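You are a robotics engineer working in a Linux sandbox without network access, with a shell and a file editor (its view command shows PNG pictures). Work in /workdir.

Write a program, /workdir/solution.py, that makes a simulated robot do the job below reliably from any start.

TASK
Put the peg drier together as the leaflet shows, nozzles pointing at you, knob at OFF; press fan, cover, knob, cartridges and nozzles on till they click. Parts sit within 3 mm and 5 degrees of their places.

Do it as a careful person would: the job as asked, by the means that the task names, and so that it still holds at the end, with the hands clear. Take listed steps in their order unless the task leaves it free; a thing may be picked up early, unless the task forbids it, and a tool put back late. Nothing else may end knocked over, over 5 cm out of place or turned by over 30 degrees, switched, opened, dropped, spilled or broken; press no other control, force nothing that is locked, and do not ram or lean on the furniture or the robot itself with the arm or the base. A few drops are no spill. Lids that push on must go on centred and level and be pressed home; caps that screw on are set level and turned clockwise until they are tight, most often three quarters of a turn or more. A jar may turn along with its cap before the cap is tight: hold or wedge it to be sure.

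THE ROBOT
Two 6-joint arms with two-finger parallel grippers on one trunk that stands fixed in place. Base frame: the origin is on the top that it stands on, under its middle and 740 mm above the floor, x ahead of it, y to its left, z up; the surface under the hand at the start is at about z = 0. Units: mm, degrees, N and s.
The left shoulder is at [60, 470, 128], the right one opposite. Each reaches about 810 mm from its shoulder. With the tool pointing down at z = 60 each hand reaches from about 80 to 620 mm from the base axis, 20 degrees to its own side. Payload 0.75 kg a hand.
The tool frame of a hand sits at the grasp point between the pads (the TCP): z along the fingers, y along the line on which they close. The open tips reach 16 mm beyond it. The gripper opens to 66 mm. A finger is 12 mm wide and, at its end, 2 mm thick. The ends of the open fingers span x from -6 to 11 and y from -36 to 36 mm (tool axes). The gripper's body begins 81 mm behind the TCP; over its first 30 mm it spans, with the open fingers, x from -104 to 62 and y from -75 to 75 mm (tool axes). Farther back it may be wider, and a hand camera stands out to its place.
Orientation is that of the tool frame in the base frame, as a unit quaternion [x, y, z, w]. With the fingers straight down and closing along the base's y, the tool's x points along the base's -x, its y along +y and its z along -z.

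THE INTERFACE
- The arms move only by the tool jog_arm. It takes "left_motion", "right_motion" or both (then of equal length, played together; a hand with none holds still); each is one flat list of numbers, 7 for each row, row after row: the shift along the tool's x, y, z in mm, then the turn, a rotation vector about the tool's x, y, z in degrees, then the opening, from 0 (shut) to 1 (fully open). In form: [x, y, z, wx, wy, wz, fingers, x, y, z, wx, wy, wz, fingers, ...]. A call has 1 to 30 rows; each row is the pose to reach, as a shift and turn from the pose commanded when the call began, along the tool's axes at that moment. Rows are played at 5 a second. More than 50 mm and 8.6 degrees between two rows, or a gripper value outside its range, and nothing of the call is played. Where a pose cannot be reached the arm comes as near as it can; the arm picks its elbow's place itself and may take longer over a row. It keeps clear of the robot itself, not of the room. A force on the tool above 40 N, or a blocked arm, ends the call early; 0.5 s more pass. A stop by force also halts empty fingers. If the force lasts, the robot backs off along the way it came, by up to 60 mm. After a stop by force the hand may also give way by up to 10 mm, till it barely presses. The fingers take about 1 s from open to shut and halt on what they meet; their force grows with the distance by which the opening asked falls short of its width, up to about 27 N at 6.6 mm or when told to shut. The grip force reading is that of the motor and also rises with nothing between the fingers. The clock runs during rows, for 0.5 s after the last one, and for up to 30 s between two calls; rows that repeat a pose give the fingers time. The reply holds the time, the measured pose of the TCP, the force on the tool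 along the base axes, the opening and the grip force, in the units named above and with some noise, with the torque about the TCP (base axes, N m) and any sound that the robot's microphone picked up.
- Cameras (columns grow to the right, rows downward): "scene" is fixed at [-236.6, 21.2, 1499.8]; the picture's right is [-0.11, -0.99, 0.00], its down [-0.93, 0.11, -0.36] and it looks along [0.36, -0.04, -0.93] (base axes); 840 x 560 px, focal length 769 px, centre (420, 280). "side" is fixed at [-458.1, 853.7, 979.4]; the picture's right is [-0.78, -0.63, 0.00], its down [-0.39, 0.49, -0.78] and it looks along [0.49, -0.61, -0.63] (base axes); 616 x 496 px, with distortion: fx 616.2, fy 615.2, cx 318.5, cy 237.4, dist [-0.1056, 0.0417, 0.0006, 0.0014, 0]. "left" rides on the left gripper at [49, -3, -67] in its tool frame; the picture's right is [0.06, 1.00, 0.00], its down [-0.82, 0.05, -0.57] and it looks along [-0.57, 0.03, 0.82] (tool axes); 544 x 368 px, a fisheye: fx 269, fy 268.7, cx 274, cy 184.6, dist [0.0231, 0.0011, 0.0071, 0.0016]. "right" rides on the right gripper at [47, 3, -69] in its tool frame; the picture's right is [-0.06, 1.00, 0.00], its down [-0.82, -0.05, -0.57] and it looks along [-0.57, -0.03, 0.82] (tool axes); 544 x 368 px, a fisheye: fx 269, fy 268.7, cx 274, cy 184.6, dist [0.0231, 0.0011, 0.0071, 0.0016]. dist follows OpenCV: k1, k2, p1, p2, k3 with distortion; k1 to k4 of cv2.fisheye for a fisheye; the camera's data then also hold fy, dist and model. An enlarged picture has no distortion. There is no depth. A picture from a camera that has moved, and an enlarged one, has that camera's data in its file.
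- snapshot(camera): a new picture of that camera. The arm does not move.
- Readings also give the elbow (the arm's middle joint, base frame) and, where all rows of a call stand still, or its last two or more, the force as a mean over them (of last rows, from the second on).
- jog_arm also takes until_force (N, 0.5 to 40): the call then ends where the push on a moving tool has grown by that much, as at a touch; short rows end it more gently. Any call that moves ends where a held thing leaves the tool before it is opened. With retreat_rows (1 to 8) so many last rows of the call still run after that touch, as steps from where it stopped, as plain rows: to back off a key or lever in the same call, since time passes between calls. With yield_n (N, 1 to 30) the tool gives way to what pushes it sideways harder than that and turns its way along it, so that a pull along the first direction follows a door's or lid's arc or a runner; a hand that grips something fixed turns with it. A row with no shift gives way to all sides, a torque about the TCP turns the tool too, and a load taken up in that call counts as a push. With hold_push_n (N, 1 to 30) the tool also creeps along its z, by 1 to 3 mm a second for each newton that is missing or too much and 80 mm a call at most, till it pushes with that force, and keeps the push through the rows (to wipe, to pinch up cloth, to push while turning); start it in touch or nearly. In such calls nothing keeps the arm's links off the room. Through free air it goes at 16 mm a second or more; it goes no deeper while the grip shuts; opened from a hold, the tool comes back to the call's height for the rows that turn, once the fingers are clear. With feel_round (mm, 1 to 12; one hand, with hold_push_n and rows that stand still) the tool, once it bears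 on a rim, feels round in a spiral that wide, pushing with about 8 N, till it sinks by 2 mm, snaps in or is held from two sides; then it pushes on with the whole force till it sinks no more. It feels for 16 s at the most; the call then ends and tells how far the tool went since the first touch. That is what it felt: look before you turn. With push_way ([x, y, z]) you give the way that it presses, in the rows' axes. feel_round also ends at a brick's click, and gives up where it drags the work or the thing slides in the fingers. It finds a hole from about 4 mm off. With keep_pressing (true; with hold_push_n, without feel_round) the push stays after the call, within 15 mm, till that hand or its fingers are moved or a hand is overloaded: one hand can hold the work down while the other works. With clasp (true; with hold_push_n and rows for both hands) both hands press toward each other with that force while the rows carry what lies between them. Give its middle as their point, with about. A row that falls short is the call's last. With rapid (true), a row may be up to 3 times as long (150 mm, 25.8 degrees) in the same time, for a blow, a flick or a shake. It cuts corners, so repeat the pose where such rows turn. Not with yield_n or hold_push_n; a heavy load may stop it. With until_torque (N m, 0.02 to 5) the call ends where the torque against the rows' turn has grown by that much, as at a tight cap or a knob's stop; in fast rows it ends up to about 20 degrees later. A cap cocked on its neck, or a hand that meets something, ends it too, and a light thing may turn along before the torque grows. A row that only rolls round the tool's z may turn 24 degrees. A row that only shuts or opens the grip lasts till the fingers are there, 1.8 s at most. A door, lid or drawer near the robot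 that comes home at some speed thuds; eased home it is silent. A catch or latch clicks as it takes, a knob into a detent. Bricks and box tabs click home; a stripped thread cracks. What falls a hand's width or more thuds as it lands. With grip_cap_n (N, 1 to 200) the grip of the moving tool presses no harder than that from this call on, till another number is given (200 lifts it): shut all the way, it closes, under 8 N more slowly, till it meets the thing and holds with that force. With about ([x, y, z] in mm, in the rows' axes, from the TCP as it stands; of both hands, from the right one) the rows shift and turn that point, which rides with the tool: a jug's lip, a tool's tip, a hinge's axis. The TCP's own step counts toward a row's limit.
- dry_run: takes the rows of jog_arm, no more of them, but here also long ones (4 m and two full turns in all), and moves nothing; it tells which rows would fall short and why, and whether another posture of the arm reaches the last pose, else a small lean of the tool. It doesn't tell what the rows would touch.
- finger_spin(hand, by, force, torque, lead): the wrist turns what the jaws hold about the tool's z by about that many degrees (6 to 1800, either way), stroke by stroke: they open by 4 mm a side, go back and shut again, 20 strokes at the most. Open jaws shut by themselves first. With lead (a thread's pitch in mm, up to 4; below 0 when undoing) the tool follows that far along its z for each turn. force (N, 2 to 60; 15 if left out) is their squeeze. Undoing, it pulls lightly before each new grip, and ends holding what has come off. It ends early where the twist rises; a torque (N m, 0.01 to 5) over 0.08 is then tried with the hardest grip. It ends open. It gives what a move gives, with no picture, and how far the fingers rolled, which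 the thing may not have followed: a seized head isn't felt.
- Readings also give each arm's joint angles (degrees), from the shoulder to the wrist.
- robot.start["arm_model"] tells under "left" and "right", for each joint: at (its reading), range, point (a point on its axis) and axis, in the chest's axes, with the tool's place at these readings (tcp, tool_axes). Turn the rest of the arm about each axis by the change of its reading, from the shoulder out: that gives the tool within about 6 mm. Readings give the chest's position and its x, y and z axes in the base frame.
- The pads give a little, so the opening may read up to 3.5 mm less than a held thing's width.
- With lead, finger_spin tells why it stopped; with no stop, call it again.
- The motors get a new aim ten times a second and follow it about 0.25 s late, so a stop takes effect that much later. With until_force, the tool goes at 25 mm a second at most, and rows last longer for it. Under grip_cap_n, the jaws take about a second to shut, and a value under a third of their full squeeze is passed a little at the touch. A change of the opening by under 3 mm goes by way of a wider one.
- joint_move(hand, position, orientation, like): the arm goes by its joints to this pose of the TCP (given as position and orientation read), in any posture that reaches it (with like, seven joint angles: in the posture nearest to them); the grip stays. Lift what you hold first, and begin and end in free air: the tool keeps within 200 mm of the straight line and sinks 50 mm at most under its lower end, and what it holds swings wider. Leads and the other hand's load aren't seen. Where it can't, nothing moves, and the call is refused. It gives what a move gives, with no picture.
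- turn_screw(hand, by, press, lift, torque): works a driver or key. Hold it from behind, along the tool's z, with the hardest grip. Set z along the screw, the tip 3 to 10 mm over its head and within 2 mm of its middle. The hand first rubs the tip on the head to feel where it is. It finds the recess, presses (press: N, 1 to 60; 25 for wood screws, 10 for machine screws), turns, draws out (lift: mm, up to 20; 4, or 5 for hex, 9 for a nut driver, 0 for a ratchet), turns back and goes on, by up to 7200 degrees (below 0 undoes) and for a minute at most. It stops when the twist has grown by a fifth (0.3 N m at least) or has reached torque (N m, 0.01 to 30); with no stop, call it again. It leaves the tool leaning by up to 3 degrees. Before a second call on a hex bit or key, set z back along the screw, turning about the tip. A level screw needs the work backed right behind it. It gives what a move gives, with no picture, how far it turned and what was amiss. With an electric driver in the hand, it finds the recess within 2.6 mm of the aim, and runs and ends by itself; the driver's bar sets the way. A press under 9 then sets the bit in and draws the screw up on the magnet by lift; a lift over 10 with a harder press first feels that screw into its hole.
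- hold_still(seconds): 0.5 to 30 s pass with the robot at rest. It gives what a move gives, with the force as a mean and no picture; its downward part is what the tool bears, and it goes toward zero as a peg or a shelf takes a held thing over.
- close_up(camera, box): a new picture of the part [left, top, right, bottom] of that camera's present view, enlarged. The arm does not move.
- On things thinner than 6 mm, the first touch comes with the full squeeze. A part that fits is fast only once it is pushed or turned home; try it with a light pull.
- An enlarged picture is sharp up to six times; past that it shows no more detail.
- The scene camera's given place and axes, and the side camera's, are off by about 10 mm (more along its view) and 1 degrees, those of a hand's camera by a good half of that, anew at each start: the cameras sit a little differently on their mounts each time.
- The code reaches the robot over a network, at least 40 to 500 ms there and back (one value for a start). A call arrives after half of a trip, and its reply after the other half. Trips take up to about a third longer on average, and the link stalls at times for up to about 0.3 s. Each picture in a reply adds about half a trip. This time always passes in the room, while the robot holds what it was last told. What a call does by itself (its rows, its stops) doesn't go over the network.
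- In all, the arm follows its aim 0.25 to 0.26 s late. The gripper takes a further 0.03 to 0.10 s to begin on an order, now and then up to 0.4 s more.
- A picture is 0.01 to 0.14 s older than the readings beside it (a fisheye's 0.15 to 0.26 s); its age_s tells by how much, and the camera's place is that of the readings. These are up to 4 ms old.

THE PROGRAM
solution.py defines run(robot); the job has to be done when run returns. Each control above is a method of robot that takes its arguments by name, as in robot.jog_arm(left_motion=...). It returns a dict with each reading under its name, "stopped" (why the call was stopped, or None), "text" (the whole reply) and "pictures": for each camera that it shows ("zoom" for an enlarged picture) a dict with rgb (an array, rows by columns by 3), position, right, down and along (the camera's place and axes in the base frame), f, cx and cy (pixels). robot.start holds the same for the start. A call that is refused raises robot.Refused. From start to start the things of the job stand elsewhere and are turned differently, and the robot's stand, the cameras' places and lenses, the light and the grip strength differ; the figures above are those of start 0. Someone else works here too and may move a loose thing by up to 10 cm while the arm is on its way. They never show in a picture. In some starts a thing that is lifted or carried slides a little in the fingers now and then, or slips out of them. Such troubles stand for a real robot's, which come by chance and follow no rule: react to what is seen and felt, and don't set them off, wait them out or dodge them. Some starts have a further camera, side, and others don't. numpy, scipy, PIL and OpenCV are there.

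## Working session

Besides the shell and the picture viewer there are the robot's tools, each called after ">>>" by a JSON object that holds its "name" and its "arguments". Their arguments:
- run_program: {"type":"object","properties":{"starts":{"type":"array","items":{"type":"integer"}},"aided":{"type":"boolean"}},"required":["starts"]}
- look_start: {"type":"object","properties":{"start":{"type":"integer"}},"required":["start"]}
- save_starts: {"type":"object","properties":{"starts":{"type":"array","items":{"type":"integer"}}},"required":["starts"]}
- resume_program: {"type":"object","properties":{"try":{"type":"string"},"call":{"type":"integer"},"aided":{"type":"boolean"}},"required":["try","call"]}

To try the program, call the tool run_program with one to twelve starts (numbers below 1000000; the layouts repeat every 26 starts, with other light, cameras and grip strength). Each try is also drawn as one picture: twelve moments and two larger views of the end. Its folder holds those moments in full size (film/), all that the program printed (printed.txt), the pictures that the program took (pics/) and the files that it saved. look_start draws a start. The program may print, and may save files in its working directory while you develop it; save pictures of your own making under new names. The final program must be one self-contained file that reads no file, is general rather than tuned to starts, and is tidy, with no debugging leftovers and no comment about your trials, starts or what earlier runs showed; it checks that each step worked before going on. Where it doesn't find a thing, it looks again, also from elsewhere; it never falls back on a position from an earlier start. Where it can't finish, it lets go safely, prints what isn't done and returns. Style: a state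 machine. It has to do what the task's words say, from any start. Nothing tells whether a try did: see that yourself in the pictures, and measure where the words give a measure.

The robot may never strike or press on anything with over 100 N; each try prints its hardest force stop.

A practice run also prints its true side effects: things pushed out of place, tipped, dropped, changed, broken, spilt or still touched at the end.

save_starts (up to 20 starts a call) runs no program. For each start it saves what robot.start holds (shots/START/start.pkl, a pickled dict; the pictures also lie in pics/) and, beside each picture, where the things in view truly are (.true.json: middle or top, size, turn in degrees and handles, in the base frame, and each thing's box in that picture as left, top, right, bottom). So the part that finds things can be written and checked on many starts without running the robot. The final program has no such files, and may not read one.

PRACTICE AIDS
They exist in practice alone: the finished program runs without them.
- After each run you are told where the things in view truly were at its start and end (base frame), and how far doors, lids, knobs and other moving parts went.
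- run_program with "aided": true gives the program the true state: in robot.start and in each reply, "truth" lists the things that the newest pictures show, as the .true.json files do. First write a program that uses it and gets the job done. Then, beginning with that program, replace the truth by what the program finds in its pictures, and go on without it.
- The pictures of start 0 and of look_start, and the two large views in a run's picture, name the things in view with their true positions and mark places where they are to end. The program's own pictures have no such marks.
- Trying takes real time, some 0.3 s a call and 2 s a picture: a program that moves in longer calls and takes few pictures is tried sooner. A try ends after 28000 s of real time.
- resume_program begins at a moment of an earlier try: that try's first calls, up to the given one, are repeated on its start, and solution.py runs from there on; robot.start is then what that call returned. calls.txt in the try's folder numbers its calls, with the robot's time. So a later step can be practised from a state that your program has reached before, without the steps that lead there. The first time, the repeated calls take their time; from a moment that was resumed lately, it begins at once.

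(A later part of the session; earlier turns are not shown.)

```bash
cd /workdir && cat src/e_plan.py dev/x1.py dev/harness.py build.py
```

```text
# ---------------------------------------------------------------- seats and grasps

HEADINGS = np.arange(0, 360, 15.0)


@dataclass
class Hold:
    """The ways to grip one kind of part: heights of the pads on its axis, leans of the hand, widths."""
    model: Model
    heights: tuple
    leans: tuple
    widths: dict
    period: float = 15.0
    best_lean: float = 0.0

    def __post_init__(self):
        height, lean = np.array(list(product(self.heights, self.leans))).T[..., None]
        self.grasps = shift(z=height) @ turn(Z, HEADINGS) @ turn(Y, 180 + lean) @ shift(z=-PAD)
        self.width = np.array([self.widths.get(heading % 180, self.widths.get("any", np.nan)) for heading in HEADINGS])
        self.opening = np.minimum(np.nan_to_num(self.width) + 16, FULL_OPENING)
        self.back = max(60, self.model.height - min(self.heights) + 30)
        rank = np.repeat(np.arange(len(self.heights)), len(self.leans))[:, None]
        self.cost = ((lean - self.best_lean) / 30) ** 2 + rank + np.where(np.isnan(self.width), np.inf, 0)
        for column, opening in enumerate(self.opening):
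            beads = np.vstack([hand_beads(opening), [48, 0, -68, 30]])
            way_in = self.grasps[:, column, None] @ shift(z=np.array([0, -15, -30, -50]))
            gaps = clearance(carry(way_in, beads[:, :3]), beads[:, 3], self.model.solids, 10).min(1)
            self.cost[gaps < 2.5, column] = np.inf


LOW_LEANS = (-35, -25, -12, 0, 12, 25, 35)
ALL_LEANS = (-60, -48) + LOW_LEANS + (48,)
HOLDS = {hold.model: hold for hold in (
    Hold(FAN, (23,), LOW_LEANS, {"any": 14}),
    Hold(FILTER, (18,), LOW_LEANS, {"any": 51}),
    Hold(COVER, (16,), LOW_LEANS, {"any": 59}),
    Hold(CARTRIDGE, (28,), ALL_LEANS, {90: 18, 0: 30}, period=180),
    Hold(KNOB, (10,), LOW_LEANS, {"any": 32}, period=360),
    Hold(TRAY, (10,), LOW_LEANS, {90: 58}, period=180),
    Hold(TUBE, (120, 85), ALL_LEANS, {"any": 30}, best_lean=-10),
    Hold(NOZZLE, (25,), ALL_LEANS, {"any": 34}, period=360, best_lean=-10),
)}


@dataclass(eq=False)
class Seat:
    """A part's place on the base; `entry` is how far above it the part first meets something."""
    model: Model
    place: tuple
    entry: float
    clicks: bool
    thing: Thing = None


def drier_seats():
    """The seats in the leaflet's order, grouped into steps within which the order is free."""
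    return [[Seat(FAN, (*WELL, -22), 22, True)],
            [Seat(FILTER, (*WELL, -7), 17, False)],
            [Seat(COVER, (*WELL, 0), 19, True)],
            [Seat(CARTRIDGE, (*bay, 0), 14, True) for bay in BAYS],
            [Seat(KNOB, (*PIN, 0), 10, True)],
            [Seat(TRAY, (x, 0, 0), 7, False) for x in (-120, 120)],
            [Seat(TUBE, (*socket, -20), 27, False) for socket in SOCKETS],
            [Seat(NOZZLE, (*socket, 125), 18, True) for socket in SOCKETS]]


def strain(joints):
    """A cost for postures near a joint's limit or at full stretch."""
    return np.where(slack(joints) > 0, 4 / (slack(joints).clip(0) + 2) + (joints[..., 2] < 35), np.inf)


def grasp_costs(arm, hold, pose, solids, lift):
    """For each grasp of a part at this pose, how awkward it is to reach, leave and lift from there."""
    tools = pose @ hold.grasps
    stations = [tools, tools @ shift(z=-25), tools @ shift(z=-hold.back), shift(z=lift) @ tools]
    joints = solve(arm.side, np.stack(stations, 2))
    costs = hold.cost + strain(joints).max(2)
    costs[np.ptp(joints, axis=2).max(-1) > 60] = np.inf
    for opening in np.unique(hold.opening):
        open_to = np.isfinite(costs) & (hold.opening == opening)
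        if open_to.any():
            gaps = arm.gaps(joints[open_to], solids, opening, limit=16).min(1)
            costs[open_to] += np.where(gaps > 1, 16 / gaps.clip(1) - 1, np.inf)
    return costs


def over_turns(costs, hold):
    """The least cost of each grasp over the turns that leave a part looking the same, and that turn."""
    turns = np.arange(0, 360, hold.period)
    options = np.array([np.roll(costs, -round(angle / 15), axis=1) for angle in turns])
    return options.min(0), turns[options.argmin(0)]


def viewpoints(arm, target, distance, solids, room=25):
    """Clear postures from which the hand's camera sees the target, above the fingers, at that distance."""
    lean, heading, spin = np.array([(0, 0, spin) for spin in range(0, 360, 30)]
                                   + list(product((16, 32, 45), range(0, 360, 45), range(0, 360, 30)))).T
    sights = shift(*target) @ turn(Z, heading) @ turn(Y, 180 + lean) @ turn(Z, spin) @ shift(z=-distance)
    joints = solve(arm.side, sights @ inv(arm.camera @ turn(X, 12)))
    good = slack(joints) > 5
    if good.any():
        good[good] = arm.gaps(joints[good], solids, load=arm.load()) > room
    return joints[good], lean[good]
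ROOM=[block((-300,900),(-900,1500),(-50,0)),block((700,900),(-900,1500),(0,1200)),block((-300,900),(-900,-605),(0,1200)),
      Solid([(x,y,z) for x,z in ((520,0),(720,0),(720,275),(670,275)) for y in (-250,200)]),block((350,510),(-490,-240),(0,8)),block((450,510),(-490,-240),(0,32)),
      lathe((28,0),(28,620)),lathe((55,0),(55,30)),block((-90,60),(-105,105),(590,760))]+[s.at(shift(60,y)) for y in (470,-470) for s in (lathe((105,0),(105,22)),lathe((72,0),(72,110)))]
class X1:
    def __init__(s,robot):
        s.r=robot; s.arms={h:Arm(robot,h) for h in SHOULDERS}; th=from_truth(robot.truth)
        s.base=[t for t in th if t.model is BASE][0]; s.loose=[t for t in th if t.model is not BASE]; s.placed=[]; s.k=0
    def solids(s,arm,without=None):
        return ROOM+[x for t in s.loose+s.placed+[s.base] if t is not without for x in t.solids()]+[x for a in s.arms.values() if a is not arm for x in a.solids()]
    def shot(s,v,items,name): s.k+=1; shot(v,items,f'{s.k:03d}_{name}')
    def adjust(s,sights):
        start=s.base.pose; arms=list(s.arms.values())
        def misfits(x):
            base=start@pose_of([*x[:3],0,0,x[3]]); out=[]
            for arm,own in zip(arms,x[4:].reshape(2,12)):
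                mine=[e for e in sights if e[0] is arm]
                if mine:
                    cams=links(arm.side,np.array([e[1] for e in mine])+own[:6])[2]@arm.bracket@pose_of(own[6:])
                    out.append(motion_of(inv(base)@cams@np.array([e[2] for e in mine])))
            return np.vstack(out)
        prior=np.r_[30,30,1,5,[2,2,2,2,2,2,5,5,7,.6,.6,.6]*2]
        x=least_squares(lambda x:np.r_[(misfits(x)/[.35,.35,.35,.1,.1,.1]).ravel(),x/prior],np.zeros(28),loss='soft_l1',x_scale=prior).x
        for arm,own in zip(arms,x[4:].reshape(2,12)): arm.offsets,arm.mount=own[:6],pose_of(own[6:])
        s.base.pose=level(start@pose_of([*x[:3],0,0,x[3]]),DECK); return misfits(x),x
    def calibrate(s):
        sights=[]
        for arm in s.arms.values(): arm.travel(PARKED,s.solids(arm))
        for arm in s.arms.values():
            opts=np.vstack([viewpoints(arm,place_of(s.base.pose),d,s.solids(arm),29)[0] for d in (260,320)]); opts=opts[(slack(opts)>12)&(np.abs(opts[:,3])<70)]
            W=np.array([2,2,1,1,1.5,.5]); chosen=[np.median(opts,0)]
            for i in range(7): chosen.append(opts[norm((opts[:,None]-np.array(chosen))*W).min(1).argmax()])
            for q in sorted(chosen[1:],key=lambda q:q[5]):
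                arm.travel(q,s.solids(arm)); v=arm.look(carry(s.base.pose,BASE.corners)); first=sum(e[0] is arm for e in sights)<2
                v.screens+=[x for t in s.loose for x in t.solids()]
                g=search(v,BASE,s.base.pose@turn(Z,np.arange(-8,9,2.)),60 if first else 30)[0]
                P,a=fit([v],BASE,g,[20,20,20,5,5,5],10); s.shot(v,[(BASE,P)],'cal')
                if a>.4: sights.append((arm,arm.joints-arm.offsets,inv(v.pose)@P)); e,x=s.adjust(sights)
                print(arm.side,arm.joints,round(a,2),e[-1])
            arm.travel(PARKED,s.solids(arm))
        np.set_printoptions(precision=2); print('rms',e.std(0),'\n',x[4:16],'\n',x[16:],place_of(s.base.pose),yaw_of(s.base.pose),x[2]); np.set_printoptions(precision=1)
    def settle(s,arm,goal,tol=.5,n=4,tag=''):
        log=[]
        for i in range(n):
            arm.line(goal,10); e=place_of(arm.tool)-place_of(goal); log.append(e)
            if norm(e[:2])<tol and abs(e[2])<2: break
        if tag: print('  settle',tag,*log)
    def pick(s,seat):
        hold=HOLDS[seat.model]; goal=s.base.pose@shift(*seat.place); best=(np.inf,)
        for arm in s.arms.values():
            cp,turns=over_turns(grasp_costs(arm,hold,shift(z=14*(seat.model is FAN))@goal,[x for x in s.solids(arm)],seat.entry+30),hold)
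            for t in s.loose:
                if t.model is seat.model:
                    c=grasp_costs(arm,hold,t.pose,s.solids(arm,t),40)+cp; i=np.unravel_index(c.argmin(),c.shape)
                    if c[i]<best[0]: best=(c[i],arm,t,i,turns[i])
        if np.isinf(best[0]): print('no plan',seat.model.name); return
        c,arm,t,i,ang=best; G=hold.grasps[i]; print('==',seat.model.name,arm.side,round(c,1),i,ang,place_of(t.pose),'call',s.r.n)
        for a in s.arms.values():
            if a is not arm and np.abs(a.joints-PARKED).max()>5: a.travel(PARKED,s.solids(a))
        arm.grip=hold.opening[i[1]]/66
        arm.travel(solve(arm.side,t.pose@G@shift(z=-hold.back)),s.solids(arm))
        v=arm.look(t.middle+(t.model.radius*.8+10)*np.vstack([np.eye(3),-np.eye(3)]))
        g=search(v,t.model,[t.pose],10)[0]; P,a=fit([v],t.model,g,[8,8,1,.3,.3,8 if hold.period>15 else .1],3); s.shot(v,[(t.model,P)],'pre'); print('  seen',place_of(P)-place_of(t.pose),round(a,2)); t.pose=P
        arm.line(P@G@shift(z=-20)); s.settle(arm,P@G,1.0,3,'pick')
        arm.set_grip(0); arm.held,arm.grasp=t,inv(arm.tool)@t.pose; s.loose.remove(t); print('  width',arm.opening,place_of(arm.grasp))
        arm.line(shift(z=45)@arm.tool,12); return arm,ang
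    def aim(s,arm,seat,ang,tube=None):
        t=arm.held; goal=lambda:s.base.pose@shift(*seat.place)@turn(Z,ang)
        arm.travel(solve(arm.side,shift(z=seat.entry+28)@goal()@inv(arm.grasp)),s.solids(arm))
        for h in (28,8):
            if h<28: s.settle(arm,shift(z=seat.entry+h)@goal()@inv(arm.grasp),.7,2)
            t.pose=arm.tool@arm.grasp; v=arm.look(carry(t.pose,t.model.corners)*1.15-.15*t.middle)
            P,a=fit([v],t.model,arm.tool@arm.grasp,[3,2,3,2,6,3],4,arm.tool@shift(z=PAD)); s.shot(v,[(t.model,P)],'held')
            print('  held',motion_of(inv(arm.tool@arm.grasp)@P),round(a,2),place_of(inv(arm.tool)@P)); arm.grasp=inv(arm.tool)@P; t.pose=P
            v=arm.look(carry(arm.tool@arm.camera,[(-80,-80,100),(80,80,100)])); v.screens+=t.solids()+[x for p in s.placed for x in p.solids()]
            P,a=fit([v],BASE,s.base.pose,[4,4,1.5,.3,.3,1],5); s.shot(v,[(BASE,P)],'base'); print('  base',motion_of(inv(s.base.pose)@P),round(a,2)); s.base.pose=level(P,P[2,3])
            if tube:
                Q=s.base.pose@shift(*seat.place[:2],-20); v.screens=arm.fingers()+t.solids()
                P,a=fit([v],TUBE,Q,[.5,.5,1,1,1,.1],3,Q); s.shot(v,[(TUBE,P)],'tube'); print('  tube',motion_of(inv(Q)@P),round(a,2))
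        return goal()
    def state(s,arm,goal,r,tag):
        m=motion_of(inv(goal)@arm.tool@arm.grasp); print('  ',tag,'part',m,'F',np.array(r[arm.side+'_ft_force']),'open',arm.opening,'|',extra(r))
    def check(s,arm,t,goal):
        v=arm.look(carry(goal,t.model.corners)*1.3-.3*carry(goal,[t.model.middle])[0]); P,a=fit([v],t.model,goal,[2,2,8,2,2,5],5); s.shot(v,[(t.model,P)],'after'); print('  after',motion_of(inv(goal)@P),round(a,2),'world z',P[2,3].round(1))
        print('  truth',[(e['centre'],e['yaw'],e['tilt']) for e in s.r.truth if NAMES.get(e['name']) is t.model and norm(np.array(e['centre'])[:2]-place_of(goal)[:2])<30]); t.pose=P
    def insert(s,seat):
        got=s.pick(seat)
        if not got: return
        arm,ang=got; t=arm.held; goal=s.aim(arm,seat,ang,seat.model is NOZZLE); T=lambda h:shift(z=h)@goal@inv(arm.grasp)
        s.settle(arm,T(seat.entry+3),.4,5,'entry'); print('  call',s.r.n)
        for h in np.arange(seat.entry-2,-21,-5):
            try: arm.line(T(h),2.5)
            except Setback as e: print(e); break
            finally: arm.bias=arm.bias if h==seat.entry-2 else bias
            bias=arm.bias.copy(); s.state(arm,goal,s.r.last,f'cmd {h}')
        arm.follow([arm.joints]); s.state(arm,goal,s.r.last,'relaxed')
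        hold=HOLDS[t.model]; arm.set_grip(arm.opening+14); arm.held=None; arm.line(arm.tool@shift(z=-hold.back),12); s.check(arm,t,goal); s.placed.append(t)
def run(robot):
    x=X1(Logged(robot)); x.calibrate()
    for step in drier_seats():
        for seat in step[2:] or step:
            x.insert(seat); _pk.dump(dict(n=x.r.n,base=x.base.pose,cal={h:(a.offsets,a.mount,a.bracket,a.aim) for h,a in x.arms.items()}),open(f'state{x.r.n}.pkl','wb'))
# ===== development harness (not part of the final program)
import sys as _sys, pickle as _pk, time as _time, os as _os, traceback as _tb
_sys.path.insert(0,'/workdir/dev')
np.set_printoptions(linewidth=200,suppress=True,precision=1)
class Logged:
    def __init__(s,robot): s._r=robot; s.start=robot.start; s.Refused=robot.Refused; s.n=0; s.last=robot.start; s.truth=robot.start.get('truth'); s.f=open('texts.txt','w')
    def __getattr__(s,name):
        def call(**k):
            r=getattr(s._r,name)(**k); s.n+=1
            if 'left_position' in r: s.last=r
            if r.get('truth'): s.truth=r['truth']
            s.f.write(f"#{s.n} {name} {({a:(b if not a.endswith('_motion') else (len(b)//7,b[-7:])) for a,b in k.items()})}\n"+extra(r)+'\n'); s.f.flush()
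            return r
        return call
def extra(r): return ' | '.join(l for l in r['text'].split('\n') if not l.startswith(('left_','right_','chest','left joints','right joints','truth')))
def shot(view,items,name):
    import dbg
    _os.makedirs('fits',exist_ok=True)
    cv2.imwrite(f'fits/{name}.jpg',dbg.draw(view,items,text=name))
    _pk.dump(dict(rgb=(view.rgb*100).astype('f2'),f=view.f,centre=view.centre,pose=view.pose,screens=[(s.corners,s.planes) for s in view.screens],items=[(m.name,p) for m,p in items]),open(f'fits/{name}.pkl','wb'))
NAMES={'peg drier base':BASE,'air filter':FILTER,'drip tray':TRAY,'riser tube':TUBE,'fan wheel':FAN,'filter cover':COVER,'timer knob':KNOB,'scent cartridge':CARTRIDGE,'air nozzle':NOZZLE}
def from_truth(truth):
    out=[]
    for t in truth:
        m=NAMES.get(t['name'])
        if m is BASE: out.append(Thing(m,shift(*t['centre'][:2],DECK)@turn(Z,t['yaw'])))
        elif m and t['tilt']<10: out.append(Thing(m,shift(*t['centre'])@turn(Z,t['yaw'])@shift(*-m.middle)))
    return out
import sys,glob
src=''.join(open(f).read() for f in sorted(glob.glob('/workdir/src/*.py')))
open('/workdir/dev/lib.py','w').write(src)
if len(sys.argv)>1:
    if sys.argv[1]=='final': open('/workdir/solution.py','w').write(src)
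    else: open('/workdir/solution.py','w').write(src+'\n\n'+open('/workdir/dev/harness.py').read()+'\n\n'+''.join(open(f'/workdir/dev/{a}.py').read() for a in sys.argv[1:] if a!='dev'))
```

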